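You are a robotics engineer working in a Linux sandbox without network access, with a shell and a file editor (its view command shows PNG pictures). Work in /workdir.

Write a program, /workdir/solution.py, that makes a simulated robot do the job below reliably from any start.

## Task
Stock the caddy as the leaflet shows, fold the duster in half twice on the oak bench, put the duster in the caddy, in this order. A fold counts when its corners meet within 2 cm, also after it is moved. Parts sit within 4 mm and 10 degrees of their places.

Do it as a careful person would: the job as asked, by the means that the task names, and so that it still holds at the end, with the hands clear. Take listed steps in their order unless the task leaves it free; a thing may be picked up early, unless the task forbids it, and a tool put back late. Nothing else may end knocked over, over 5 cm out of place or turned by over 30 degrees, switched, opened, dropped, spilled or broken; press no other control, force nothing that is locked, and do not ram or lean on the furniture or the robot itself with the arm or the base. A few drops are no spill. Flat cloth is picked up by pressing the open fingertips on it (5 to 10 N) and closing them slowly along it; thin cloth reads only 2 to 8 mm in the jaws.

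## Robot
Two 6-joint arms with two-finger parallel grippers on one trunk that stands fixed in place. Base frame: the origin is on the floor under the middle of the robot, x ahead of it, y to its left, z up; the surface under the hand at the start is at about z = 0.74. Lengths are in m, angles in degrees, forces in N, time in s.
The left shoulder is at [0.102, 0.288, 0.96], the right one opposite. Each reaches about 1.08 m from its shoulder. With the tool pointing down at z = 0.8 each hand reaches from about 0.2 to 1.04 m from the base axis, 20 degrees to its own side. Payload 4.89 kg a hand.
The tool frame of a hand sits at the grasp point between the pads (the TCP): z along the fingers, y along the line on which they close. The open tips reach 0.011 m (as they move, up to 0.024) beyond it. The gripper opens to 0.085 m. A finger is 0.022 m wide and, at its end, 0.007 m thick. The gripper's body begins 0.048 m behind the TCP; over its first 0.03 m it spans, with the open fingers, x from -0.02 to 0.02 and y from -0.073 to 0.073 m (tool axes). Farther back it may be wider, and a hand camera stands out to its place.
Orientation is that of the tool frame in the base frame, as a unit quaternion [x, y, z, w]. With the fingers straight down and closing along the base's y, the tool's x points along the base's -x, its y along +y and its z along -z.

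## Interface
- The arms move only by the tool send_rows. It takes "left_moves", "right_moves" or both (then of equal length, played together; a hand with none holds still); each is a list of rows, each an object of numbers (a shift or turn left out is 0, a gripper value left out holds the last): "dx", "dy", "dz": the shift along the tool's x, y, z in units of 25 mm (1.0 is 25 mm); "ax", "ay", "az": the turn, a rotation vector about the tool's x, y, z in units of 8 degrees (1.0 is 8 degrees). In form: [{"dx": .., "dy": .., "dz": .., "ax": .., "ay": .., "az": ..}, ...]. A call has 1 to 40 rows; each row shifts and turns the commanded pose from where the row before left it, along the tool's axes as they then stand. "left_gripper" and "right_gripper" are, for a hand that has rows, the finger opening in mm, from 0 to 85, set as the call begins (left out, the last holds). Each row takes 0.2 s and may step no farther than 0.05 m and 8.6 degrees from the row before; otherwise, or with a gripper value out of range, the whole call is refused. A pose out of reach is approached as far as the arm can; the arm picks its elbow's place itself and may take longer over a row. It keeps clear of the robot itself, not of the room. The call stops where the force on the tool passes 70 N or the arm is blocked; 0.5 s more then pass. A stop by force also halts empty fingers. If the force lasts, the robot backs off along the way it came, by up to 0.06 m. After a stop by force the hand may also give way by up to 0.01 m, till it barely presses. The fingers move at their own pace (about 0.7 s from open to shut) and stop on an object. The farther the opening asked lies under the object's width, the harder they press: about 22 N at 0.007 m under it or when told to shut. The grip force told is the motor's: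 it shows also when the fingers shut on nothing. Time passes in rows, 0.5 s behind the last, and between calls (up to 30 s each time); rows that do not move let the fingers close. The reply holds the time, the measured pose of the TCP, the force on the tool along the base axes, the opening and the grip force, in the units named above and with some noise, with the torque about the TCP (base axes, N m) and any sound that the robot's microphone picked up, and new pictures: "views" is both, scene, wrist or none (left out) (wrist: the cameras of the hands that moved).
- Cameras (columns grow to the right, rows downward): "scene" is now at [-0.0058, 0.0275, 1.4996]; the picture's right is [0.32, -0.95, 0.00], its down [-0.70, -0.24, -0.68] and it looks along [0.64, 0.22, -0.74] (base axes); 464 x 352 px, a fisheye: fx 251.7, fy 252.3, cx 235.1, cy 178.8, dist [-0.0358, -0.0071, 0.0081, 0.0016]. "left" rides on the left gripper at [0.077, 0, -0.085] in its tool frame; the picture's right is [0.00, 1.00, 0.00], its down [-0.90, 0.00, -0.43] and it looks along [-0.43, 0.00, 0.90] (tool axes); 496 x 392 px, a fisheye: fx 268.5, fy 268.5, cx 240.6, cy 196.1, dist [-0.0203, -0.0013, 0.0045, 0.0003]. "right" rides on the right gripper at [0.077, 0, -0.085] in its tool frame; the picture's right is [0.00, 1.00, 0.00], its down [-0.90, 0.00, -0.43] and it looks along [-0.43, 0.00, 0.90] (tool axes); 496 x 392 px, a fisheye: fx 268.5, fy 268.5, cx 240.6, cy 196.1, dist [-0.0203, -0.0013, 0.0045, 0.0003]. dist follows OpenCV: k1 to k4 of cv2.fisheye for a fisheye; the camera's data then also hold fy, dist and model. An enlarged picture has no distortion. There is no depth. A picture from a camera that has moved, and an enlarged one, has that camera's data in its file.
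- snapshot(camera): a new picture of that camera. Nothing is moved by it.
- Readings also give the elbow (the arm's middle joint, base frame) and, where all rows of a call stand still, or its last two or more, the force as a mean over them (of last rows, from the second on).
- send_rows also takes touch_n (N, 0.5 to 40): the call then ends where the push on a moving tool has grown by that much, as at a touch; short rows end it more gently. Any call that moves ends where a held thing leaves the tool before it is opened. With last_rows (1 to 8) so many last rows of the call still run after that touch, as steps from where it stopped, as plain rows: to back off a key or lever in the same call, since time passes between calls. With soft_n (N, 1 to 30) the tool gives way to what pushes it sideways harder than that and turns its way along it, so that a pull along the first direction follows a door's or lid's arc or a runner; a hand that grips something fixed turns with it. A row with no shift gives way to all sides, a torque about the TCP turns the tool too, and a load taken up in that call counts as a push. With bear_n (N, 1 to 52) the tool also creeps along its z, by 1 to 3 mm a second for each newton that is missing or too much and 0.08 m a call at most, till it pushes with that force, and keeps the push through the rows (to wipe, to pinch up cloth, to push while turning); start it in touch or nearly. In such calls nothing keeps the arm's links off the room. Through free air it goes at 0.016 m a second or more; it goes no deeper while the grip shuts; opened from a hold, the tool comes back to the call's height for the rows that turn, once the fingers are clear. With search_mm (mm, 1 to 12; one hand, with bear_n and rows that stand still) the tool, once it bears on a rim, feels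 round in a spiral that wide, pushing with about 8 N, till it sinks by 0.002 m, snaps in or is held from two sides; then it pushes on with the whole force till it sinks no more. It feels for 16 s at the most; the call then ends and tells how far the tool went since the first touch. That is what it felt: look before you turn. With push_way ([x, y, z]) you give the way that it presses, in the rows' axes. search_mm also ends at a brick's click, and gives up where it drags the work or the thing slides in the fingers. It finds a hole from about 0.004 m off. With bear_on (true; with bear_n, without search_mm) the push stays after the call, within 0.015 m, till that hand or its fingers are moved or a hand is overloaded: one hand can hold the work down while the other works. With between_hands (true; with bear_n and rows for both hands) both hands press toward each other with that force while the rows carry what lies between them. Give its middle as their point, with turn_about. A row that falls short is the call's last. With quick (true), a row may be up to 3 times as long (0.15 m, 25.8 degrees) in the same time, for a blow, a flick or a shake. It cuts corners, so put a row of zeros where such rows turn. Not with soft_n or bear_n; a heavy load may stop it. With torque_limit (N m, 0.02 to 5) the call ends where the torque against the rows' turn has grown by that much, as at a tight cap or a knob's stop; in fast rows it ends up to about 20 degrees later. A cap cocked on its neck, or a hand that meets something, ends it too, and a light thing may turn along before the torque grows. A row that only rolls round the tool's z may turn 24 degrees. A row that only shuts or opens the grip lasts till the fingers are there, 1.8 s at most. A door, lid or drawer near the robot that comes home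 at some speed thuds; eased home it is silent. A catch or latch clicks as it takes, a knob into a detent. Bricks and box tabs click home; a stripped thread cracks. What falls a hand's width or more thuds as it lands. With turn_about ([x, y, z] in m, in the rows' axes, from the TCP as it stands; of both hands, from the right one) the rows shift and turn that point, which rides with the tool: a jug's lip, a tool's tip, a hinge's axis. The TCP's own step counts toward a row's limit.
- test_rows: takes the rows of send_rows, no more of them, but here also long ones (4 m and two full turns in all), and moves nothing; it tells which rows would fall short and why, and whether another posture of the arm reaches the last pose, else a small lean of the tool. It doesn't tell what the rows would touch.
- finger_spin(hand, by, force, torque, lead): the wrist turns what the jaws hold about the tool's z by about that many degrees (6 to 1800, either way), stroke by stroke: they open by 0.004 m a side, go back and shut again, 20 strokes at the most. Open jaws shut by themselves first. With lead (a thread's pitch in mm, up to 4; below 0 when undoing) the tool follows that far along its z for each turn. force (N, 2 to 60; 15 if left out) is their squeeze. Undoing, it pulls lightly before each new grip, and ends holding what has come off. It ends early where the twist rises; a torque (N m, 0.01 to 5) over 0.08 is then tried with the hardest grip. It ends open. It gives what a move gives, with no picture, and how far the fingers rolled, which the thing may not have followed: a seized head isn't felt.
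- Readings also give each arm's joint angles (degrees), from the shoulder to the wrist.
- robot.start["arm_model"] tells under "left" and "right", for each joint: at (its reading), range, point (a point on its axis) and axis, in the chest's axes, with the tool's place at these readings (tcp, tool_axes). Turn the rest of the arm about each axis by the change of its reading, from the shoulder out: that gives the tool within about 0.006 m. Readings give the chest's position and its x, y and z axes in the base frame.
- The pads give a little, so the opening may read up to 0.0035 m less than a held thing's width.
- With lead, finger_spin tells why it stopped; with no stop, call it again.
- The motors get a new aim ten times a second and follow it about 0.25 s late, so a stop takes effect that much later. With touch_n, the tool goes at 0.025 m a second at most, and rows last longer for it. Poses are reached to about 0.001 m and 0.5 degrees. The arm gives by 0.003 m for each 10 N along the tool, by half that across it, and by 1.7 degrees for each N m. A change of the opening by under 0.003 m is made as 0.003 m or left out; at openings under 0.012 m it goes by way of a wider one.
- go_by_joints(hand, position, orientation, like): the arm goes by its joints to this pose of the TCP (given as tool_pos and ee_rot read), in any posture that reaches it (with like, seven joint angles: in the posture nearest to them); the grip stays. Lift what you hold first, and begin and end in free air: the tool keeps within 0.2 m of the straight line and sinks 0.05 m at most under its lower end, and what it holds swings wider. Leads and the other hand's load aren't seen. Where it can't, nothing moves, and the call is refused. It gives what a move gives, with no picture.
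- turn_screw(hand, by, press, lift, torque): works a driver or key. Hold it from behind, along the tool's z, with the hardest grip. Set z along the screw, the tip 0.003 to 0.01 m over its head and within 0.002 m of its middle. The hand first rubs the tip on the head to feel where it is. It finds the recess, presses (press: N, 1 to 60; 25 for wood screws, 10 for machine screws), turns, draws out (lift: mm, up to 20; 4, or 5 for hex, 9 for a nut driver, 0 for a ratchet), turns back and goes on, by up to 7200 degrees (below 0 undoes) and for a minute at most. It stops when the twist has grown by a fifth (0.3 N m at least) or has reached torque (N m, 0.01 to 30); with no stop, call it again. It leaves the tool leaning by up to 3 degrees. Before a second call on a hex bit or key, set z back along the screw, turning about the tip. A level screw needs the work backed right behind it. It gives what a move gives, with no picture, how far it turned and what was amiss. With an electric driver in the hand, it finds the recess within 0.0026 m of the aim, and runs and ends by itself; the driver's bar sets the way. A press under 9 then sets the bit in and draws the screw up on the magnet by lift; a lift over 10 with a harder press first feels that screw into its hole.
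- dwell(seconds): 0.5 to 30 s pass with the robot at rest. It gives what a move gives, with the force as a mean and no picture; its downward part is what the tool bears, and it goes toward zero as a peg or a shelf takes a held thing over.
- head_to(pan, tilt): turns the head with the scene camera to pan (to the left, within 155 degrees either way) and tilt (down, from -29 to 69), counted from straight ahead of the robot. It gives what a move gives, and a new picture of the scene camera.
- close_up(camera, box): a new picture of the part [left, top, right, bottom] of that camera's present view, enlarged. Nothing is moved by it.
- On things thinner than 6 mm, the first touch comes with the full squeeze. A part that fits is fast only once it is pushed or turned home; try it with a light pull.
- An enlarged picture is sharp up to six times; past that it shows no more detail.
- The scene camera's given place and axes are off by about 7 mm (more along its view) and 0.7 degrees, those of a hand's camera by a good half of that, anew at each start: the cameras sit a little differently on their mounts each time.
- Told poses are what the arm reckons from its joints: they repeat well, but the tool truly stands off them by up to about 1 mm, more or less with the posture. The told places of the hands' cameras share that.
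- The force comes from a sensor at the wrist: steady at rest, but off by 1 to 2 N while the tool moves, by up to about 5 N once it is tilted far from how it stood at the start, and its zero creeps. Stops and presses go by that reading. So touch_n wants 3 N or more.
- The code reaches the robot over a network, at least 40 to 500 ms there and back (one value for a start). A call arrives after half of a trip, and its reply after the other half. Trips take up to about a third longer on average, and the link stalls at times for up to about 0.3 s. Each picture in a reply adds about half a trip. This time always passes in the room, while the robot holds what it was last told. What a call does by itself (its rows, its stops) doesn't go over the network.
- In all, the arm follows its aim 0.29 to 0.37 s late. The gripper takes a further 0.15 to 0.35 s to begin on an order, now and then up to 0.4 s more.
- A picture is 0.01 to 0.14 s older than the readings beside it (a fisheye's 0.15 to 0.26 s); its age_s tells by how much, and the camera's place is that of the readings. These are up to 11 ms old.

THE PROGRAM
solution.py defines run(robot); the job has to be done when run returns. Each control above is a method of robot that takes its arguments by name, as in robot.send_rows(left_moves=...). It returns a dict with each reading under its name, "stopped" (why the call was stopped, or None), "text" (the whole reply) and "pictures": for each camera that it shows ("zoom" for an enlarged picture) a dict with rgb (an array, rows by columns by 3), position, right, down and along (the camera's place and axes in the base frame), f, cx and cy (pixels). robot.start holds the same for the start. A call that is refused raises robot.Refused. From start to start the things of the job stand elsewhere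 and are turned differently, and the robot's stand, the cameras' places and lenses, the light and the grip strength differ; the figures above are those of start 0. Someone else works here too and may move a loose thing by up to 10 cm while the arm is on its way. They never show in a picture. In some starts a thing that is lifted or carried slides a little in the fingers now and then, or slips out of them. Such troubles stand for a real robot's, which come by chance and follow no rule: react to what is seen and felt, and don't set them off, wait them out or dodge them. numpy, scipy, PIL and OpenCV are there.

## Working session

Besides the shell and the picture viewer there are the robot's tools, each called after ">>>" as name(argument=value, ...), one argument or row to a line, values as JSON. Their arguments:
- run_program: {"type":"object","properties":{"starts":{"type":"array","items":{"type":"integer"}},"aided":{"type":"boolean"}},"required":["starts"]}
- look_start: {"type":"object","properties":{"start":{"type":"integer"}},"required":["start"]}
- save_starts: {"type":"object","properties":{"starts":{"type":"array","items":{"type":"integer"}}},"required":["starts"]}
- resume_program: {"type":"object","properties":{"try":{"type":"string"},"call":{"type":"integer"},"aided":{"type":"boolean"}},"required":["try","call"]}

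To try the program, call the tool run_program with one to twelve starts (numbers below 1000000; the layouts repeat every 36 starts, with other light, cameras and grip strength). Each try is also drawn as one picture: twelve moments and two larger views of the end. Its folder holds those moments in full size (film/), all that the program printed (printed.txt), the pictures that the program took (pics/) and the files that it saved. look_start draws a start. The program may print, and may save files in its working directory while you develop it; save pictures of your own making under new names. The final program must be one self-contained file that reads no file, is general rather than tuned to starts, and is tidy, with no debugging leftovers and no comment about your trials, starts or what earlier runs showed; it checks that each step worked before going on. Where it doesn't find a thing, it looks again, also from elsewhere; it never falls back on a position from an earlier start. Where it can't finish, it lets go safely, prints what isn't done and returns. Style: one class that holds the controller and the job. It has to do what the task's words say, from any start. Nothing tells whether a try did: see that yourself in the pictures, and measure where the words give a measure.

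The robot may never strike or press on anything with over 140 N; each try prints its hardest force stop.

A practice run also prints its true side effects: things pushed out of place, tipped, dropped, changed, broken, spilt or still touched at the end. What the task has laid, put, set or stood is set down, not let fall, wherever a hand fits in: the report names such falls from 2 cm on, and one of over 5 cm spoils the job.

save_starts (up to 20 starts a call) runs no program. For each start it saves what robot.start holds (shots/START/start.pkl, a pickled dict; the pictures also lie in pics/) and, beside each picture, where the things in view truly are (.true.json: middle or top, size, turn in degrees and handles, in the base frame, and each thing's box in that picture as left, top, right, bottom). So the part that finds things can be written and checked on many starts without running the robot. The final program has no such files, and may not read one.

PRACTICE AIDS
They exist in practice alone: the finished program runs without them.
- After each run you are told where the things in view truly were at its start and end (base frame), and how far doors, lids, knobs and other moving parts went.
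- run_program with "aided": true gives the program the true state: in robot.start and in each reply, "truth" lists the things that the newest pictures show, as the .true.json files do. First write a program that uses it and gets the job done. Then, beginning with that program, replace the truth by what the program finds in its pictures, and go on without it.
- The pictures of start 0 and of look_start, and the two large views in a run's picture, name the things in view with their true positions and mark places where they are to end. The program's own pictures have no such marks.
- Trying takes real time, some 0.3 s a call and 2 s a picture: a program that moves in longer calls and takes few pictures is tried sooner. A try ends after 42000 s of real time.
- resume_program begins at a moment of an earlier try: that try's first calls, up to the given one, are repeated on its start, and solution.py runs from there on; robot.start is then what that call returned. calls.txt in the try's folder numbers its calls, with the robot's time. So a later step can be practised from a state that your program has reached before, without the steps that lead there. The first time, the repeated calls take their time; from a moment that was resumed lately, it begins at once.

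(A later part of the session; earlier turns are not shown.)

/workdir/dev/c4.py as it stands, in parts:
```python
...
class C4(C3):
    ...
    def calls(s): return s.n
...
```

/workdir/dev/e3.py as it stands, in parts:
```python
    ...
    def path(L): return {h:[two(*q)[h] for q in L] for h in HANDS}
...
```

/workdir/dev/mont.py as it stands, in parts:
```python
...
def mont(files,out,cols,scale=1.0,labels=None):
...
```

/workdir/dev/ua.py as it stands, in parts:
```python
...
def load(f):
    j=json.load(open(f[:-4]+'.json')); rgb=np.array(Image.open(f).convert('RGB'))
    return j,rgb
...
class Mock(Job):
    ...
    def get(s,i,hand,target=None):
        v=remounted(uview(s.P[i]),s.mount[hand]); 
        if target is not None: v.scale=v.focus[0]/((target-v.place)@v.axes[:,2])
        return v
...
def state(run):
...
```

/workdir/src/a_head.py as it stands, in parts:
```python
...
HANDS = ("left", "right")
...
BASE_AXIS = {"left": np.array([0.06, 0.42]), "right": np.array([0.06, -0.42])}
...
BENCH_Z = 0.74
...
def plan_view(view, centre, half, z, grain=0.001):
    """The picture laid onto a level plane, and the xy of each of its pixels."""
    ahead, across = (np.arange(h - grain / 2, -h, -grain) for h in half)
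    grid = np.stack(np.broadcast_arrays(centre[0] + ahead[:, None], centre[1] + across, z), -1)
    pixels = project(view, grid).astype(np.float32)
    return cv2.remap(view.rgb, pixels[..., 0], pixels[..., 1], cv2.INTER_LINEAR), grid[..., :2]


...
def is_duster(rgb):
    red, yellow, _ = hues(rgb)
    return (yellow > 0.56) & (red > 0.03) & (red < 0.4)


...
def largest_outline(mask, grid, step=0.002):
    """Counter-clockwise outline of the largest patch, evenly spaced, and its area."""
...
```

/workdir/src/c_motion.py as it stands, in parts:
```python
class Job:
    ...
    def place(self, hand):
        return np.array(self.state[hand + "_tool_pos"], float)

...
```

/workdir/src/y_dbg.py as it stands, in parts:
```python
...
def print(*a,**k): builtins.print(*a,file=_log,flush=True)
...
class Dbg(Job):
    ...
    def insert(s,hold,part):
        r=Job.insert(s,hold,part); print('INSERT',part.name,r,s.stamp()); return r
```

>>> run_program(
  starts=[299,300,301,302,303,304,305,306,307,308,309,310],
  aided=false,
)

```text
start 299: the program ran to its end; ended at 3667 s after 1639 calls; force stops 0; side effects: none; picture: runs/076_start299/film.png
truly, at the start (base frame, m): stubby brush middle [0.706, 0.239, 0.786], turned -50.0 degrees; air puffer middle [0.658, 0.329, 0.795], turned -95.0 degrees; cleaner bottle middle [0.574, 0.37, 0.785], turned -78.0 degrees; swab tube middle [0.623, 0.257, 0.783], turned -23.0 degrees; duster middle [0.633, -0.03, 0.761], its own corners [[0.58, -0.069, 0.741], [0.535, 0.012, 0.743], [0.632, -0.047, 0.795], [0.679, -0.14, 0.741]], 22% lying open; oak bench top [0.728, -0.02, 0.74], turned -90.0 degrees; caddy top [0.571, -0.325, 0.746], turned -90.0 degrees; caddy middle [0.598, -0.325, 0.755],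 turned -90.0 degrees; cleaning job board middle [0.593, 0.312, 0.744], turned -90.0 degrees; leaflet middle [0.864, -0.035, 0.873], turned -94.0 degrees
truly, at the end (base frame, m): stubby brush middle [0.701, -0.25, 0.791], turned -160.0 degrees; air puffer middle [0.702, -0.302, 0.8], turned -108.0 degrees; cleaner bottle middle [0.702, -0.356, 0.79], turned 151.0 degrees; swab tube middle [0.702, -0.404, 0.788], turned 109.0 degrees; duster middle [0.574, -0.329, 0.751], its own corners [[0.501, -0.402, 0.747], [0.498, -0.407, 0.756], [0.493, -0.402, 0.75], [0.504, -0.403, 0.748]], 27% lying open; oak bench top [0.728, -0.02, 0.74], turned -90.0 degrees; caddy top [0.572, -0.326, 0.746], turned -90.0 degrees; cleaning job board middle [0.593, 0.312, 0.744], turned -90.0 degrees; caddy middle [0.599, -0.326, 0.755], turned -90.0 degrees
Folding anew: the end of the duster was not caught cleanly.
Folding anew: the duster does not lie neatly in the caddy.
Done: the caddy is stocked, and the duster lies in it, folded twice.

start 300: the program ran to its end; ended at 1001 s after 624 calls; force stops 0; side effects: none; picture: runs/076_start300/film.png
truly, at the start (base frame, m): stubby brush middle [0.573, 0.308, 0.786], turned -164.0 degrees; air puffer middle [0.492, 0.294, 0.795], turned -34.0 degrees; cleaner bottle middle [0.702, 0.385, 0.785], turned -101.0 degrees; swab tube middle [0.752, 0.315, 0.749], turned 89.0 degrees; duster middle [0.675, -0.004, 0.761], its own corners [[0.615, -0.058, 0.741], [0.584, 0.031, 0.741], [0.742, -0.031, 0.741], [0.705, -0.109, 0.741]], 21% lying open; oak bench top [0.728, -0.02, 0.74], turned -90.0 degrees; caddy top [0.571, -0.325, 0.746], turned -90.0 degrees; cleaning job board middle [0.593, 0.315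, 0.744], turned -90.0 degrees; caddy middle [0.598, -0.325, 0.755], turned -90.0 degrees; leaflet middle [0.883, 0.004, 0.873], turned -92.0 degrees
truly, at the end (base frame, m): stubby brush middle [0.7, -0.249, 0.791], turned 78.0 degrees; air puffer middle [0.7, -0.301, 0.8], turned -142.0 degrees; cleaner bottle middle [0.699, -0.355, 0.79], turned 130.0 degrees; swab tube middle [0.7, -0.403, 0.788], turned 0.0 degrees; duster middle [0.571, -0.33, 0.75], its own corners [[0.494, -0.406, 0.755], [0.499, -0.404, 0.752], [0.5, -0.405, 0.747], [0.498, -0.404, 0.759]], 27% lying open; oak bench top [0.728, -0.02, 0.74], turned -90.0 degrees; caddy top [0.571, -0.325, 0.746], turned -90.0 degrees; cleaning job board middle [0.593, 0.315, 0.744], turned -90.0 degrees; caddy middle [0.598, -0.325, 0.755], turned -90.0 degrees
truly, parts that move: door lever turns from 0 (shut) to 40 (open) degrees: -0 at the start, -0 to -0 on the way, -0 at the end
Done: the caddy is stocked, and the duster lies in it, folded twice.

start 301: the program ran to its end; ended at 3447 s after 1753 calls; force stops 0; side effects: none; picture: runs/076_start301/film.png
truly, at the start (base frame, m): stubby brush middle [0.537, 0.244, 0.786], turned -151.0 degrees; air puffer middle [0.497, 0.119, 0.761], turned -23.0 degrees; cleaner bottle middle [0.43, 0.313, 0.785], turned 53.0 degrees; swab tube middle [0.387, 0.247, 0.749], turned -93.0 degrees; duster middle [0.571, -0.045, 0.763], its own corners [[0.525, -0.095, 0.741], [0.488, -0.007, 0.741], [0.573, -0.06, 0.797], [0.589, -0.136, 0.741]], 19% lying open; oak bench top [0.678, -0.07, 0.74], turned -90.0 degrees; caddy top [0.521, -0.375, 0.746], turned -90.0 degrees; cleaning job board middle [0.548, 0.265, 0.744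], turned -90.0 degrees; caddy middle [0.548, -0.375, 0.755], turned -90.0 degrees; leaflet middle [0.837, 0.036, 0.873], turned -95.0 degrees
truly, at the end (base frame, m): stubby brush middle [0.653, -0.3, 0.791], turned 18.0 degrees; air puffer middle [0.653, -0.352, 0.8], turned 177.0 degrees; cleaner bottle middle [0.652, -0.405, 0.79], turned -50.0 degrees; swab tube middle [0.652, -0.455, 0.788], turned -71.0 degrees; duster middle [0.64, -0.04, 0.752], its own corners [[0.617, -0.199, 0.747], [0.6, -0.082, 0.745], [0.626, 0.098, 0.771], [0.663, -0.007, 0.741]], 27% lying open; oak bench top [0.678, -0.07, 0.74], turned -90.0 degrees; caddy top [0.524, -0.375, 0.746], turned -91.0 degrees; caddy middle [0.551, -0.375, 0.755], turned -91.0 degrees; cleaning job board middle [0.548, 0.265, 0.744], turned -90.0 degrees
Folding anew: the end of the duster was not caught cleanly.
Not done: folding the duster and putting it in the caddy (the duster would not lie open).

start 302: the program ran to its end; ended at 5855 s after 2699 calls; force stops 0; side effects: none; picture: runs/076_start302/film.png
truly, at the start (base frame, m): stubby brush middle [0.528, 0.395, 0.786], turned -60.0 degrees; air puffer middle [0.636, 0.39, 0.795], turned 159.0 degrees; cleaner bottle middle [0.815, 0.394, 0.754], turned 90.0 degrees; swab tube middle [0.555, 0.347, 0.783], turned -6.0 degrees; duster middle [0.695, 0.109, 0.759], its own corners [[0.635, 0.093, 0.741], [0.598, 0.155, 0.741], [0.695, 0.086, 0.774], [0.718, 0.04, 0.741]], 20% lying open; oak bench top [0.778, 0.08, 0.74], turned -90.0 degrees; caddy top [0.621, -0.225, 0.746], turned -90.0 degrees; cleaning job board middle [0.648, 0.415, 0.744], turned -90.0 degrees; caddy middle [0.648, -0.225, 0.755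], turned -90.0 degrees; leaflet middle [0.923, 0.06, 0.873], turned -87.0 degrees
truly, at the end (base frame, m): stubby brush middle [0.751, -0.15, 0.791], turned -24.0 degrees; air puffer middle [0.751, -0.203, 0.8], turned 147.0 degrees; cleaner bottle middle [0.751, -0.257, 0.79], turned -2.0 degrees; swab tube middle [0.751, -0.304, 0.788], turned -7.0 degrees; duster middle [0.596, 0.11, 0.743], its own corners [[0.536, -0.055, 0.749], [0.524, 0.257, 0.756], [0.526, 0.274, 0.741], [0.523, -0.042, 0.741]], 52% lying open; oak bench top [0.778, 0.08, 0.74], turned -90.0 degrees; caddy top [0.622, -0.226, 0.746], turned -90.0 degrees; cleaning job board middle [0.648, 0.415, 0.744], turned -90.0 degrees
truly, parts that move: door lever turns from 0 (shut) to 40 (open) degrees: -0 at the start, -0 to -0 on the way, -0 at the end
Folding anew: the first fold is not neat.
Folding anew: the first fold is not neat.
Folding anew: the first fold is not neat.
Folding anew: the first fold is not neat.
Folding anew: the first fold is not neat.
Folding anew: the first fold is not neat.
Folding anew: a corner has curled up.
Folding anew: a corner has curled up.
Folding anew: the first fold is not neat.
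Folding anew: the first fold is not neat.
Not done: folding the duster and putting it in the caddy (the duster could not be folded and put away).

start 303: the program ran to its end; ended at 1178 s after 643 calls; force stops 0; side effects: none; picture: runs/076_start303/film.png
truly, at the start (base frame, m): stubby brush middle [0.723, 0.306, 0.786], turned 64.0 degrees; air puffer middle [0.72, 0.375, 0.795], turned -174.0 degrees; cleaner bottle middle [0.446, 0.267, 0.754], turned -90.0 degrees; swab tube middle [0.653, 0.326, 0.783], turned -20.0 degrees; duster middle [0.619, -0.028, 0.762], its own corners [[0.572, -0.074, 0.741], [0.526, 0.011, 0.741], [0.651, -0.052, 0.796], [0.702, -0.116, 0.741]], 20% lying open; oak bench top [0.728, -0.02, 0.74], turned -90.0 degrees; caddy top [0.571, -0.325, 0.746], turned -90.0 degrees; cleaning job board middle [0.611, 0.31, 0.744], turned -90.0 degrees; caddy middle [0.598, -0.325, 0.755], turned -90.0 degrees; leaflet middle [0.885, 0.005, 0.873], turned -94.0 degrees
truly, at the end (base frame, m): stubby brush middle [0.701, -0.249, 0.791], turned -1.0 degrees; air puffer middle [0.701, -0.301, 0.8], turned 58.0 degrees; cleaner bottle middle [0.7, -0.354, 0.79], turned 109.0 degrees; swab tube middle [0.7, -0.404, 0.788], turned -152.0 degrees; duster middle [0.569, -0.329, 0.75], its own corners [[0.497, -0.403, 0.747], [0.496, -0.405, 0.749], [0.491, -0.403, 0.749], [0.495, -0.404, 0.753]], 27% lying open; oak bench top [0.728, -0.02, 0.74], turned -90.0 degrees; caddy top [0.571, -0.325, 0.746], turned -90.0 degrees; caddy middle [0.598, -0.325, 0.755], turned -90.0 degrees; cleaning job board middle [0.611, 0.31, 0.744], turned -90.0 degrees
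truly, parts that move: door lever turns from 0 (shut) to 40 (open) degrees: -0 at the start, -0 to -0 on the way, -0 at the end
Done: the caddy is stocked, and the duster lies in it, folded twice.

start 304: the program ran to its end; ended at 1252 s after 730 calls; force stops 0; side effects: none; picture: runs/076_start304/film.png
truly, at the start (base frame, m): stubby brush middle [0.658, 0.366, 0.786], turned -165.0 degrees; air puffer middle [0.795, 0.353, 0.761], turned -57.0 degrees; cleaner bottle middle [0.63, 0.204, 0.754], turned -180.0 degrees; swab tube middle [0.59, 0.306, 0.783], turned -77.0 degrees; duster middle [0.626, 0.029, 0.762], its own corners [[0.571, -0.007, 0.741], [0.544, 0.078, 0.743], [0.606, 0.006, 0.792], [0.704, -0.039, 0.744]], 20% lying open; oak bench top [0.728, -0.02, 0.74], turned -90.0 degrees; caddy top [0.571, -0.325, 0.746], turned -90.0 degrees; caddy middle [0.598, -0.325, 0.755], turned -90.0 degrees; cleaning job board middle [0.598, 0.315, 0.744], turned -90.0 degrees; leaflet middle [0.894, -0.029, 0.873], turned -84.0 degrees
truly, at the end (base frame, m): stubby brush middle [0.7, -0.248, 0.791], turned 75.0 degrees; air puffer middle [0.699, -0.301, 0.8], turned -86.0 degrees; cleaner bottle middle [0.7, -0.355, 0.79], turned -114.0 degrees; swab tube middle [0.7, -0.402, 0.788], turned 169.0 degrees; duster middle [0.569, -0.327, 0.75], its own corners [[0.498, -0.404, 0.755], [0.493, -0.403, 0.751], [0.491, -0.402, 0.75], [0.494, -0.397, 0.748]], 27% lying open; oak bench top [0.728, -0.02, 0.74], turned -90.0 degrees; caddy top [0.571, -0.325, 0.746], turned -90.0 degrees; cleaning job board middle [0.598, 0.315, 0.744], turned -90.0 degrees; caddy middle [0.598, -0.325, 0.755], turned -90.0 degrees
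truly, parts that move: door lever turns from 0 (shut) to 40 (open) degrees: -0 at the start, -0 to -0 on the way, -0 at the end
Done: the caddy is stocked, and the duster lies in it, folded twice.

start 305: the program ran to its end; ended at 1691 s after 909 calls; force stops 0; side effects: none; picture: runs/076_start305/film.png
truly, at the start (base frame, m): stubby brush middle [0.629, 0.247, 0.752], turned -180.0 degrees; air puffer middle [0.524, 0.411, 0.795], turned -116.0 degrees; cleaner bottle middle [0.477, 0.342, 0.785], turned 47.0 degrees; swab tube middle [0.654, 0.389, 0.783], turned -62.0 degrees; duster middle [0.637, 0.071, 0.758], its own corners [[0.581, 0.053, 0.746], [0.543, 0.12, 0.741], [0.675, 0.02, 0.769], [0.687, -0.01, 0.741]], 21% lying open; oak bench top [0.678, 0.03, 0.74], turned -90.0 degrees; caddy top [0.521, -0.275, 0.746], turned -90.0 degrees; cleaning job board middle [0.548, 0.365, 0.744], turned -90.0 degrees; caddy middle [0.548, -0.275, 0.755], turned -90.0 degrees; leaflet middle [0.825, 0.054, 0.873], turned -84.0 degrees
truly, at the end (base frame, m): stubby brush middle [0.651, -0.198, 0.791], turned -25.0 degrees; air puffer middle [0.651, -0.251, 0.8], turned 112.0 degrees; cleaner bottle middle [0.651, -0.305, 0.79], turned 39.0 degrees; swab tube middle [0.651, -0.352, 0.788], turned 157.0 degrees; duster middle [0.521, -0.277, 0.75], its own corners [[0.441, -0.35, 0.755], [0.453, -0.353, 0.75], [0.447, -0.35, 0.749], [0.447, -0.352, 0.761]], 27% lying open; oak bench top [0.678, 0.03, 0.74], turned -90.0 degrees; caddy top [0.522, -0.274, 0.746], turned -90.0 degrees; cleaning job board middle [0.548, 0.365, 0.744], turned -90.0 degrees; caddy middle [0.549, -0.274, 0.755], turned -90.0 degrees
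truly, parts that move: door lever turns from 0 (shut) to 40 (open) degrees: -0 at the start, -0 to -0 on the way, -0 at the end
Folding anew: the first fold is not neat.
Done: the caddy is stocked, and the duster lies in it, folded twice.

start 306: the program ran to its end; ended at 1102 s after 536 calls; force stops 0; side effects: none; picture: runs/076_start306/film.png
truly, at the start (base frame, m): stubby brush middle [0.765, 0.307, 0.752], turned 85.0 degrees; air puffer middle [0.538, 0.245, 0.795], turned 148.0 degrees; cleaner bottle middle [0.603, 0.263, 0.785], turned -143.0 degrees; swab tube middle [0.479, 0.319, 0.783], turned 68.0 degrees; duster middle [0.628, 0.041, 0.761], its own corners [[0.582, 0.017, 0.745], [0.543, 0.092, 0.744], [0.607, 0.016, 0.789], [0.648, -0.02, 0.742]], 20% lying open; oak bench top [0.728, -0.02, 0.74], turned -90.0 degrees; caddy top [0.571, -0.325, 0.746], turned -90.0 degrees; cleaning job board middle [0.595, 0.286, 0.744], turned -96.0 degrees; caddy middle [0.598, -0.325, 0.755], turned -90.0 degrees; leaflet middle [0.874, -0.024, 0.873], turned -91.0 degrees
truly, at the end (base frame, m): stubby brush middle [0.702, -0.25, 0.791], turned -1.0 degrees; air puffer middle [0.701, -0.302, 0.8], turned 59.0 degrees; cleaner bottle middle [0.701, -0.356, 0.79], turned -143.0 degrees; swab tube middle [0.701, -0.404, 0.788], turned -36.0 degrees; duster middle [0.572, -0.329, 0.75], its own corners [[0.493, -0.397, 0.752], [0.496, -0.402, 0.747], [0.492, -0.401, 0.748], [0.49, -0.397, 0.75]], 26% lying open; oak bench top [0.728, -0.02, 0.74], turned -90.0 degrees; caddy top [0.572, -0.325, 0.746], turned -90.0 degrees; caddy middle [0.599, -0.326, 0.755], turned -90.0 degrees; cleaning job board middle [0.595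, 0.286, 0.744], turned -96.0 degrees
truly, parts that move: door lever turns from 0 (shut) to 40 (open) degrees: -0 at the start, -0 to -0 on the way, -0 at the end
Done: the caddy is stocked, and the duster lies in it, folded twice.

start 307: the program ran to its end; ended at 1133 s after 602 calls; force stops 0; side effects: none; picture: runs/076_start307/film.png
truly, at the start (base frame, m): stubby brush middle [0.449, 0.42, 0.786], turned 143.0 degrees; air puffer middle [0.629, 0.445, 0.795], turned 53.0 degrees; cleaner bottle middle [0.52, 0.475, 0.785], turned 163.0 degrees; swab tube middle [0.573, 0.465, 0.783], turned -62.0 degrees; duster middle [0.647, 0.155, 0.759], its own corners [[0.586, 0.107, 0.741], [0.547, 0.196, 0.747], [0.656, 0.119, 0.786], [0.716, 0.085, 0.741]], 21% lying open; caddy top [0.521, -0.175, 0.746], turned -90.0 degrees; caddy middle [0.548, -0.175, 0.755], turned -90.0 degrees; cleaning job board middle [0.539, 0.432, 0.744], turned -96.0 degrees; leaflet middle [0.846, 0.233, 0.873], turned -81.0 degrees
truly, at the end (base frame, m): stubby brush middle [0.651, -0.099, 0.791], turned 128.0 degrees; air puffer middle [0.651, -0.15, 0.8], turned 31.0 degrees; cleaner bottle middle [0.652, -0.204, 0.79], turned 149.0 degrees; swab tube middle [0.651, -0.252, 0.788], turned 162.0 degrees; duster middle [0.522, -0.179, 0.75], its own corners [[0.444, -0.249, 0.756], [0.448, -0.255, 0.749], [0.445, -0.255, 0.75], [0.443, -0.244, 0.751]], 27% lying open; oak bench top [0.678, 0.13, 0.74], turned -90.0 degrees; caddy top [0.522, -0.175, 0.746], turned -90.0 degrees; cleaning job board middle [0.539, 0.432, 0.744], turned -96.0 degrees
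Done: the caddy is stocked, and the duster lies in it, folded twice.

start 308: the program ran to its end; ended at 4310 s after 2044 calls; force stops 0; side effects: none; picture: runs/076_start308/film.png
truly, at the start (base frame, m): stubby brush middle [0.635, 0.315, 0.786], turned -50.0 degrees; air puffer middle [0.575, 0.363, 0.795], turned 119.0 degrees; cleaner bottle middle [0.654, 0.38, 0.785], turned 6.0 degrees; swab tube middle [0.489, 0.259, 0.783], turned 29.0 degrees; duster middle [0.673, 0.027, 0.758], its own corners [[0.613, -0.005, 0.741], [0.573, 0.067, 0.741], [0.671, 0.001, 0.785], [0.709, -0.049, 0.741]], 20% lying open; oak bench top [0.728, -0.02, 0.74], turned -90.0 degrees; caddy top [0.571, -0.325, 0.746], turned -90.0 degrees; cleaning job board middle [0.575, 0.306, 0.744], turned -86.0 degrees; caddy middle [0.598, -0.325, 0.755], turned -90.0 degrees; leaflet middle [0.863, 0.055, 0.873], turned -85.0 degrees; door lever middle [1.072, 0.611, 1.021], turned to -0.0 degrees (shut 0.0, open 40.0)
truly, at the end (base frame, m): stubby brush middle [0.699, -0.246, 0.791], turned -93.0 degrees; air puffer middle [0.699, -0.299, 0.8], turned -9.0 degrees; cleaner bottle middle [0.699, -0.352, 0.79], turned -7.0 degrees; swab tube middle [0.699, -0.4, 0.788], turned -71.0 degrees; duster middle [0.57, -0.324, 0.75], its own corners [[0.49, -0.399, 0.757], [0.503, -0.399, 0.755], [0.491, -0.395, 0.747], [0.493, -0.396, 0.748]], 27% lying open; oak bench top [0.728, -0.02, 0.74], turned -90.0 degrees; caddy top [0.57, -0.323, 0.746], turned -90.0 degrees; cleaning job board middle [0.575, 0.306, 0.744], turned -86.0 degrees; caddy middle [0.597, -0.323, 0.755], turned -90.0 degrees
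truly, parts that move: door lever turns from 0 (shut) to 40 (open) degrees: -0 at the start, -0 to -0 on the way, -0 at the end
Folding anew: the first fold is not neat.
Folding anew: the end of the duster was not caught cleanly.
Folding anew: the first fold is not neat.
Folding anew: the first fold is not neat.
Folding anew: the end of the duster was not caught cleanly.
Done: the caddy is stocked, and the duster lies in it, folded twice.

start 309: the program ran to its end; ended at 2770 s after 1262 calls; force stops 0; side effects: none; picture: runs/076_start309/film.png
truly, at the start (base frame, m): stubby brush middle [0.66, 0.36, 0.786], turned 60.0 degrees; air puffer middle [0.579, 0.372, 0.795], turned 180.0 degrees; cleaner bottle middle [0.423, 0.393, 0.785], turned 11.0 degrees; swab tube middle [0.522, 0.349, 0.783], turned -94.0 degrees; duster middle [0.608, 0.079, 0.759], its own corners [[0.544, 0.026, 0.741], [0.499, 0.112, 0.741], [0.695, 0.069, 0.741], [0.625, -0.015, 0.742]], 25% lying open; oak bench top [0.678, 0.08, 0.74], turned -90.0 degrees; caddy top [0.521, -0.225, 0.746], turned -90.0 degrees; cleaning job board middle [0.54, 0.392, 0.744], turned -100.0 degrees; caddy middle [0.548, -0.225, 0.755], turned -90.0 degrees; leaflet middle [0.835, 0.139, 0.873], turned -101.0 degrees
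truly, at the end (base frame, m): stubby brush middle [0.65, -0.15, 0.791], turned 51.0 degrees; air puffer middle [0.649, -0.201, 0.8], turned 165.0 degrees; cleaner bottle middle [0.65, -0.255, 0.79], turned -175.0 degrees; swab tube middle [0.65, -0.304, 0.788], turned -100.0 degrees; duster middle [0.52, -0.23, 0.751], its own corners [[0.445, -0.306, 0.756], [0.451, -0.305, 0.757], [0.449, -0.307, 0.759], [0.45, -0.309, 0.747]], 26% lying open; oak bench top [0.678, 0.08, 0.74], turned -90.0 degrees; caddy top [0.521, -0.225, 0.746], turned -90.0 degrees; cleaning job board middle [0.54, 0.392, 0.744], turned -100.0 degrees
Folding anew: the duster does not lie neatly in the caddy.
Folding anew: the first fold is not neat.
Folding anew: the first fold is not neat.
Done: the caddy is stocked, and the duster lies in it, folded twice.

start 310: the program ran to its end; ended at 1189 s after 613 calls; force stops 0; side effects: none; picture: runs/076_start310/film.png
truly, at the start (base frame, m): stubby brush middle [0.493, 0.339, 0.786], turned 45.0 degrees; air puffer middle [0.668, 0.241, 0.795], turned -75.0 degrees; cleaner bottle middle [0.543, 0.32, 0.785], turned -101.0 degrees; swab tube middle [0.654, 0.387, 0.783], turned -114.0 degrees; duster middle [0.606, -0.007, 0.757], its own corners [[0.545, -0.045, 0.741], [0.492, 0.009, 0.744], [0.672, -0.014, 0.741], [0.618, -0.083, 0.746]], 25% lying open; oak bench top [0.678, -0.02, 0.74], turned -90.0 degrees; caddy top [0.521, -0.325, 0.746], turned -90.0 degrees; cleaning job board middle [0.548, 0.315, 0.744], turned -90.0 degrees; caddy middle [0.548, -0.325, 0.755], turned -90.0 degrees; leaflet middle [0.863, 0.05, 0.873], turned -95.0 degrees
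truly, at the end (base frame, m): stubby brush middle [0.651, -0.249, 0.791], turned -67.0 degrees; air puffer middle [0.651, -0.301, 0.8], turned 161.0 degrees; cleaner bottle middle [0.65, -0.355, 0.79], turned -89.0 degrees; swab tube middle [0.651, -0.403, 0.788], turned 116.0 degrees; duster middle [0.521, -0.326, 0.75], its own corners [[0.447, -0.401, 0.752], [0.442, -0.4, 0.75], [0.445, -0.398, 0.748], [0.445, -0.397, 0.747]], 27% lying open; oak bench top [0.678, -0.02, 0.74], turned -90.0 degrees; caddy top [0.522, -0.325, 0.746], turned -90.0 degrees; cleaning job board middle [0.548, 0.315, 0.744], turned -90.0 degrees; caddy middle [0.549, -0.325, 0.755], turned -90.0 degrees
truly, parts that move: door lever turns from 0 (shut) to 40 (open) degrees: -0 at the start, -0 to -0 on the way, -0 at the end
Done: the caddy is stocked, and the duster lies in it, folded twice.
```

```bash
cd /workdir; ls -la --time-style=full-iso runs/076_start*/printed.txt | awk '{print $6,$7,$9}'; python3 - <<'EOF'
import numpy as np
E={299:[[0.501,-0.402,0.747],[0.498,-0.407,0.756],[0.493,-0.402,0.75],[0.504,-0.403,0.748]],
300:[[0.494,-0.406,0.755],[0.499,-0.404,0.752],[0.5,-0.405,0.747],[0.498,-0.404,0.759]],
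303:[[0.497,-0.403,0.747],[0.496,-0.405,0.749],[0.491,-0.403,0.749],[0.495,-0.404,0.753]],
304:[[0.498,-0.404,0.755],[0.493,-0.403,0.751],[0.491,-0.402,0.75],[0.494,-0.397,0.748]],
305:[[0.441,-0.35,0.755],[0.453,-0.353,0.75],[0.447,-0.35,0.749],[0.447,-0.352,0.761]],
306:[[0.493,-0.397,0.752],[0.496,-0.402,0.747],[0.492,-0.401,0.748],[0.49,-0.397,0.75]],
307:[[0.444,-0.249,0.756],[0.448,-0.255,0.749],[0.445,-0.255,0.75],[0.443,-0.244,0.751]],
308:[[0.49,-0.399,0.757],[0.503,-0.399,0.755],[0.491,-0.395,0.747],[0.493,-0.396,0.748]],
309:[[0.445,-0.306,0.756],[0.451,-0.305,0.757],[0.449,-0.307,0.759],[0.45,-0.309,0.747]],
310:[[0.447,-0.401,0.752],[0.442,-0.4,0.75],[0.445,-0.398,0.748],[0.445,-0.397,0.747]]}
for k,c in E.items():
    c=np.array(c); print(k, round(np.linalg.norm(c[:,None]-c,axis=-1).max()*1000,1),end='; ')
EOF
```

```text
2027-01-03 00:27:39.810449726 runs/076_start299/printed.txt
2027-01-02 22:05:22.438089634 runs/076_start300/printed.txt
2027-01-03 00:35:07.774468621 runs/076_start301/printed.txt
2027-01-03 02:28:42.915603998 runs/076_start302/printed.txt
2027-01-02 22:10:05.594101577 runs/076_start303/printed.txt
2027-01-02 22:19:49.706126214 runs/076_start304/printed.txt
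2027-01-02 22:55:27.390216378 runs/076_start305/printed.txt
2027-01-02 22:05:41.074090420 runs/076_start306/printed.txt
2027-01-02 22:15:39.678115668 runs/076_start307/printed.txt
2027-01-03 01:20:01.054582219 runs/076_start308/printed.txt
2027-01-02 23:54:58.962367021 runs/076_start309/printed.txt
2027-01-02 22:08:41.478098029 runs/076_start310/printed.txt
299 11.2; 300 12.2; 303 6.4; 304 10.7; 305 13.3; 306 8.4; 307 12.2; 308 15.0; 309 12.2; 310 6.7; 
```

View /workdir/runs/076_start301/film.png

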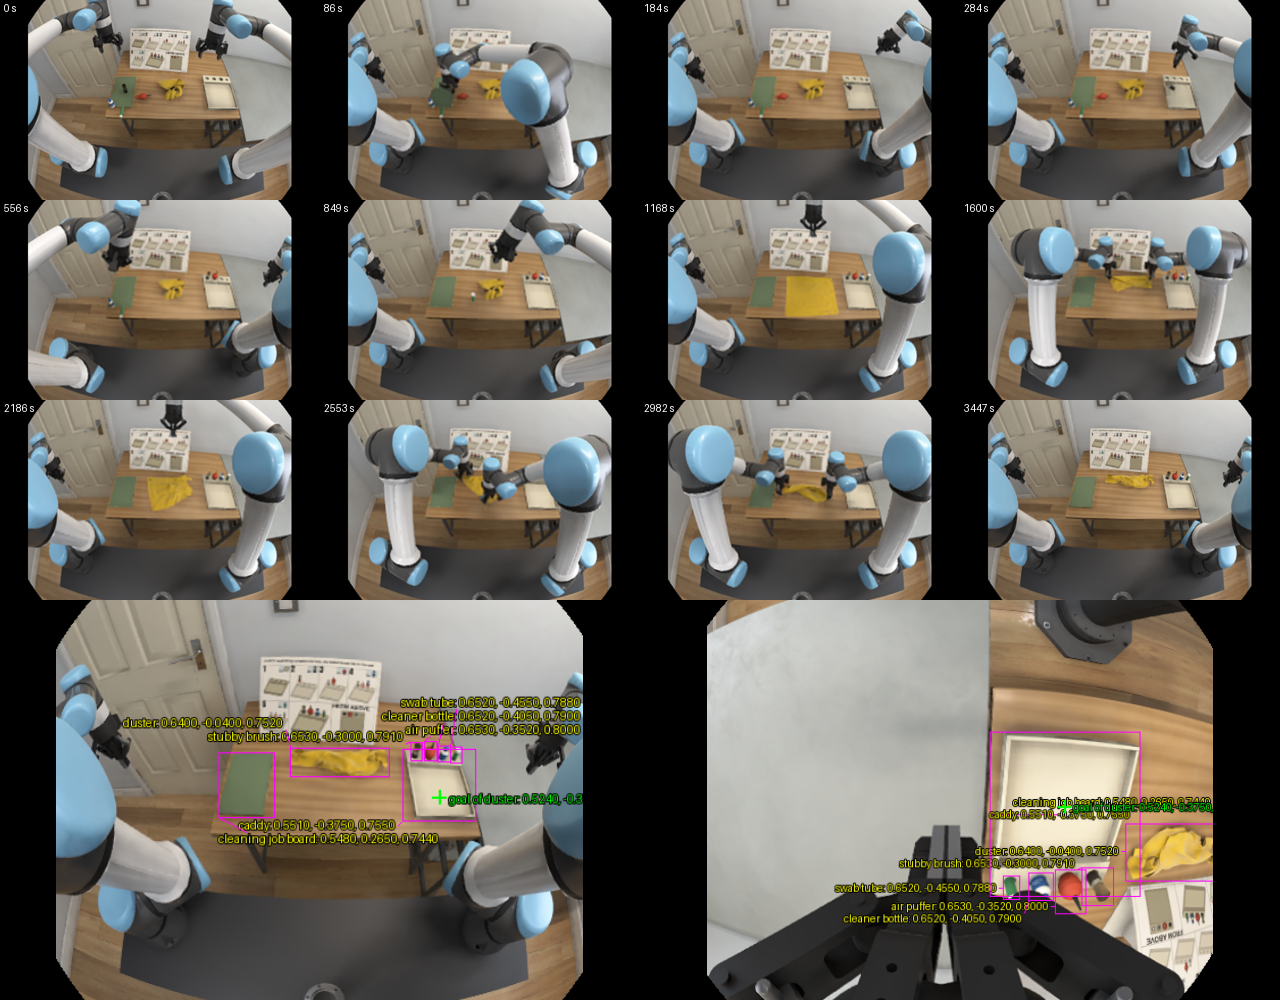

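```bash
cd /workdir && cat > dev/ua3.py <<'EOF'
# montage of plan views of all duster surveys of an unaided try
exec(open('/workdir/dev/ua.py').read())
sys.path.insert(0,'/workdir/dev'); from mont import mont
def surveys(run):
    m=state(run); out=[]
    for i,f in enumerate(m.P):
        j=json.load(open(f[:-4]+'.json')); p=j['position']
        if i<14 or abs(j['along'][2]+0.9565)>0.002 or abs(j['along'][1])>0.01 or not (1.09<p[2]<1.12 or 1.15<p[2]<1.17 or 1.21<p[2]<1.23): continue
        big=p[2]>1.2
        hand=min(HANDS,key=lambda h:np.linalg.norm(m.work[:2]+[0.03,0]-BASE_AXIS[h])) if big else 'right'
        v=m.get(i,hand); c=m.work[:2] if big else np.array([v.place[0],v.place[1]])
        pic,grid=plan_view(v,c,(0.21,0.21),BENCH_Z+0.002); o,a=largest_outline(is_duster(pic),grid)
        if a<0.004: continue
        out.append(SimpleNamespace(n=v.n,call=m.calls[i],pic=pic,o=o,a=a,big=big,v=v,grid=grid))
    return m,out
if __name__=='__main__':
    m,S=surveys(sys.argv[1]); a,b=int(sys.argv[2]),int(sys.argv[3]); print(len(S)); S=S[a:b]
    mont([s.pic for s in S],'/tmp/m.png',int(sys.argv[4]),float(sys.argv[5]),[f'{a+i} c{s.call} {s.a:.3f}' for i,s in enumerate(S)])
EOF
python3 dev/ua3.py 076_start301 0 48 8 0.42
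```

```text
38
```

View /tmp/m.png

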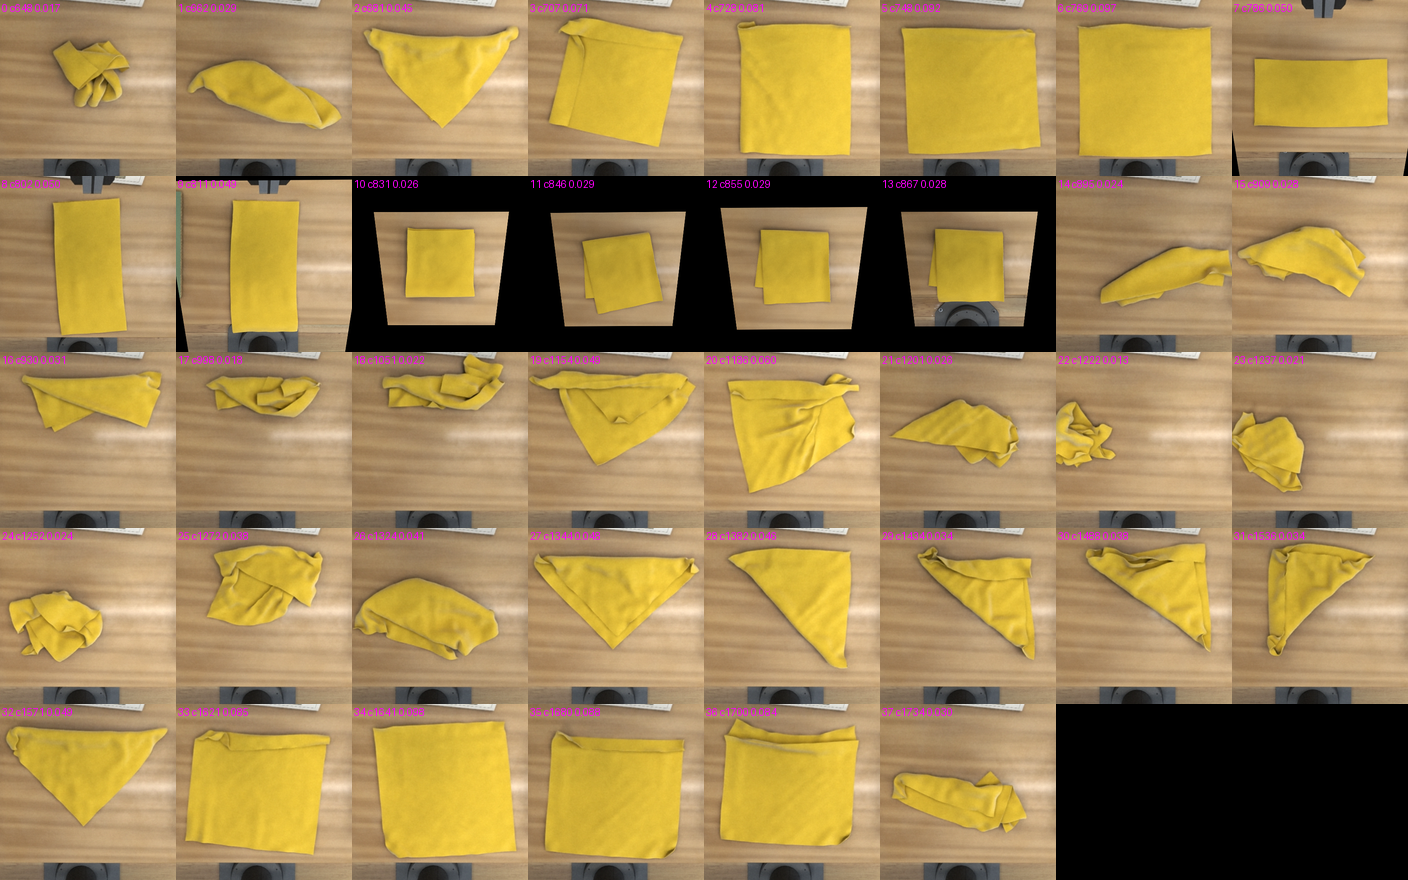

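```bash
cd /workdir && python3 dev/ua3.py 076_start302 0 88 11 0.33; python3 dev/ua2.py 076_start302 076_start299 076_start308 076_start309 076_start305 076_start301| cut -c1-75
```

```text
106
076_start302
   614 c 561   [329 160 313 147] stray 11.6 [ 6 12  1  0] rel 0.080 0.0095
   796 c 736   [336 142 283 167] stray 34.5 [ 8 19  4  5] rel 0.189 0.0094
   928 c 864   [345 146 284 166] stray 34.5 [ 8 20  6  7] rel 0.164 0.0098
   1213 c 1143   [323 157 318 158] stray 8.5 [ 5 12  6  1] rel 0.083 0.0158
   1641 c 1564   [327 152 315 159] stray 11.8 [ 5 13  1  3] rel 0.120 0.011
   1882 c 1802   [327 138 320 163] stray 13.8 [18  4  3  9] rel 0.183 0.016
   2166 c 2083   [322 158 312 157] stray 5.3 [4 6 2 1] rel 0.049 0.0106
   2185 c 2102   [157 303 157 301] stray 2.7 [2 0 3 2] rel 0.031 0.0076
   2205 c 2122   [162 157 159 161] stray 2.0 [3 2 1 2] rel 0.028 0.0069
   2220 c 2136   [159 161 160 156] stray 4.4 [2 6 3 2] rel 0.126 0.0106
   2227 c 2143   [159 161 160 157] stray 3.2 [2 5 3 2] rel 0.087 0.0089
   2382 c 2297   [321 157 316 157] stray 6.4 [7 7 1 3] rel 0.243 0.0129
   2401 c 2316   [156 304 156 302] stray 3.4 [4 0 4 3] rel 0.128 0.0082
   2422 c 2336   [159 158 160 162] stray 3.1 [3 2 1 3] rel 0.067 0.0079
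   2436 c 2350   [161 163 158 159] stray 3.3 [0 4 3 3] rel 0.049 0.0068
   2596 c 2509   [334 157 309 159] stray 15.1 [ 8 17  2  2] rel 0.163 0.010
   2781 c 2692   [333 157 314 158] stray 14.8 [ 6 19  3  2] rel 0.140 0.013
076_start299
   699 c 643   [320 160 311 158] stray 5.4 [7 6 2 1] rel 0.112 0.0095
   712 c 655   [158 300 158 290] stray 4.6 [3 1 0 5] rel 0.055 0.0103
   719 c 662   [160 295 156 297] stray 4.4 [5 0 0 4] rel 0.041 0.0088
   740 c 682   [158 159 160 163] stray 3.7 [2 1 1 2] rel 0.147 0.0171
   755 c 697   [159 164 158 160] stray 3.3 [1 3 2 1] rel 0.069 0.0139
   767 c 708   [161 163 158 159] stray 2.8 [1 3 2 0] rel 0.079 0.0159
   774 c 715   [161 164 158 158] stray 3.3 [1 3 2 1] rel 0.079 0.0155
   1291 c 1220   [318 158 315 158] stray 4.4 [5 5 1 1] rel 0.071 0.0079
   1306 c 1234   [157 301 158 290] stray 4.4 [2 0 1 5] rel 0.060 0.0094
   1313 c 1241   [158 295 157 295] stray 4.3 [4 1 0 6] rel 0.059 0.0097
   1320 c 1248   [158 296 157 294] stray 3.8 [3 0 1 4] rel 0.044 0.0095
   1340 c 1268   [160 160 159 162] stray 2.5 [0 2 2 1] rel 0.179 0.0179
   1355 c 1282   [157 161 161 161] stray 2.6 [1 1 1 2] rel 0.049 0.0099
   1366 c 1293   [158 158 160 160] stray 3.3 [2 2 1 1] rel 0.045 0.0118
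   1373 c 1300   [158 158 160 159] stray 2.8 [1 1 1 1] rel 0.048 0.0116
   1395 c 1322 W [157 160 159 159] stray 2.7 [1 1 1 1] rel 0.036 0.0090
   1616 c 1539   [317 156 313 158] stray 5.0 [6 3 1 2] rel 0.048 0.0087
   1630 c 1553   [150 301 158 287] stray 6.3 [0 1 0 4] rel 0.069 0.0144
   1637 c 1560   [154 298 156 296] stray 4.1 [1 1 1 4] rel 0.060 0.0134
   1657 c 1580   [161 156 159 162] stray 3.8 [1 3 1 6] rel 0.111 0.0134
   1671 c 1594   [163 160 159 163] stray 4.0 [3 4 1 3] rel 0.056 0.0112
   1683 c 1605   [163 155 159 162] stray 3.5 [4 2 0 2] rel 0.085 0.0154
   1705 c 1627 W [162 159 160 160] stray 3.6 [3 4 1 2] rel 0.038 0.0090
   1710 c 1632 W [162 158 160 160] stray 2.9 [3 4 1 2] rel 0.036 0.0087
076_start308
   537 c 486   [325 161 316 153] stray 11.3 [13  8  0  4] rel 0.112 0.0139
   787 c 726   [317 157 309 159] stray 8.6 [ 9 10  2  1] rel 0.045 0.0103
   802 c 741   [156 305 159 294] stray 7.5 [6 1 1 5] rel 0.088 0.0122
   812 c 750   [160 289 157 313] stray 14.1 [20  2  2  6] rel 0.354 0.0248
   1019 c 952   [324 156 317 159] stray 8.6 [ 6 10  0  1] rel 0.055 0.0091
   1176 c 1105   [325 143 310 153] stray 12.3 [14 10  0  2] rel 0.206 0.023
   1445 c 1370   [317 156 314 160] stray 5.0 [5 4 3 1] rel 0.043 0.0085
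   1458 c 1382   [155 308 159 295] stray 4.9 [0 0 1 4] rel 0.081 0.0143
   1465 c 1389   [156 304 158 303] stray 3.8 [2 1 0 5] rel 0.082 0.0153
   1472 c 1396   [157 303 158 301] stray 3.6 [1 0 1 4] rel 0.077 0.0152
   2027 c 1944   [320 157 314 160] stray 9.3 [11  6  1  2] rel 0.156 0.0103
   2041 c 1958   [152 305 160 294] stray 7.7 [2 1 1 9] rel 0.136 0.0151
   2048 c 1965   [156 301 158 304] stray 7.1 [5 0 2 9] rel 0.131 0.0141
   2068 c 1985   [157 159 163 160] stray 3.0 [1 2 2 1] rel 0.145 0.0170
   2082 c 1999   [163 160 157 161] stray 2.6 [2 1 2 2] rel 0.061 0.0163
   2094 c 2010   [164 160 158 159] stray 3.3 [5 1 2 1] rel 0.093 0.0223
   2121 c 2037 W [161 158 158 156] stray 1.7 [0 1 2 1] rel 0.057 0.0128
076_start309
   527 c 477   [317 158 318 162] stray 3.7 [4 1 1 0] rel 0.032 0.0070
   546 c 495   [158 302 161 294] stray 2.7 [1 1 1 4] rel 0.036 0.0081
   553 c 502   [159 300 160 301] stray 1.8 [1 0 1 3] rel 0.035 0.0083
   574 c 522   [160 156 161 161] stray 2.0 [2 1 1 3] rel 0.097 0.0112
   589 c 536   [159 161 160 159] stray 1.9 [1 3 2 1] rel 0.051 0.0106
   601 c 547   [161 159 160 157] stray 2.6 [2 3 2 2] rel 0.035 0.0114
   624 c 569 W [161 160 158 156] stray 1.9 [2 0 2 2] rel 0.053 0.0103
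   629 c 574 W [159 160 160 159] stray 2.0 [2 0 2 1] rel 0.039 0.0082
   853 c 790   [323 150 306 162] stray 9.5 [6 9 3 2] rel 0.091 0.0169
   970 c 904   [325 155 312 161] stray 6.6 [9 5 1 0] rel 0.072 0.0116
   1234 c 1163   [322 157 314 159] stray 5.9 [9 5 2 2] rel 0.041 0.0124
   1255 c 1183   [158 303 156 302] stray 3.8 [4 1 3 5] rel 0.051 0.0098
   1275 c 1203   [163 158 158 157] stray 2.0 [2 2 3 1] rel 0.028 0.0084
   1289 c 1217   [156 159 164 159] stray 3.9 [3 1 5 3] rel 0.062 0.0107
   1301 c 1228   [157 158 163 157] stray 3.2 [3 1 4 3] rel 0.050 0.0119
   1323 c 1250 W [156 158 162 157] stray 1.6 [2 1 3 2] rel 0.058 0.0100
   1328 c 1255 W [156 158 162 157] stray 1.4 [2 1 2 2] rel 0.054 0.0093
076_start305
   538 c 487   [323 158 314 161] stray 8.8 [11  4  1  2] rel 0.125 0.0087
   858 c 795   [321 158 313 159] stray 7.7 [8 7 1 1] rel 0.098 0.0086
   872 c 809   [157 298 159 285] stray 4.4 [2 1 1 5] rel 0.093 0.0099
   880 c 816   [158 294 157 292] stray 3.7 [2 0 2 4] rel 0.073 0.0106
   900 c 836   [159 160 159 161] stray 3.3 [0 1 1 1] rel 0.131 0.0157
   915 c 850   [160 159 157 162] stray 3.1 [1 0 1 4] rel 0.087 0.0166
   922 c 857   [159 161 158 162] stray 2.4 [1 1 2 4] rel 0.065 0.0141
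   933 c 868   [160 159 159 162] stray 2.6 [1 1 2 4] rel 0.080 0.0157
   940 c 875   [160 160 158 161] stray 2.6 [1 1 1 3] rel 0.084 0.0159
   963 c 897 W [157 158 159 159] stray 2.1 [1 1 2 3] rel 0.039 0.0100
   968 c 902 W [158 158 161 160] stray 2.3 [1 2 2 3] rel 0.039 0.0087
076_start301
   845 c 786   [318 158 315 158] stray 5.0 [3 5 0 1] rel 0.035 0.0065
   862 c 802   [157 296 159 286] stray 4.6 [3 0 0 3] rel 0.042 0.0082
   871 c 811   [157 287 159 292] stray 5.5 [5 0 1 4] rel 0.029 0.0082
   891 c 831   [161 160 161 163] stray 4.0 [2 1 4 0] rel 0.037 0.0108
   907 c 846   [170 163 167 179] stray 12.0 [13  1  2  7] rel 0.081 0.0121
   916 c 855   [171 163 166 179] stray 12.8 [14  1  1  7] rel 0.090 0.0125
   929 c 867   [172 163 166 173] stray 13.7 [16  0  1  6] rel 0.107 0.0138
```

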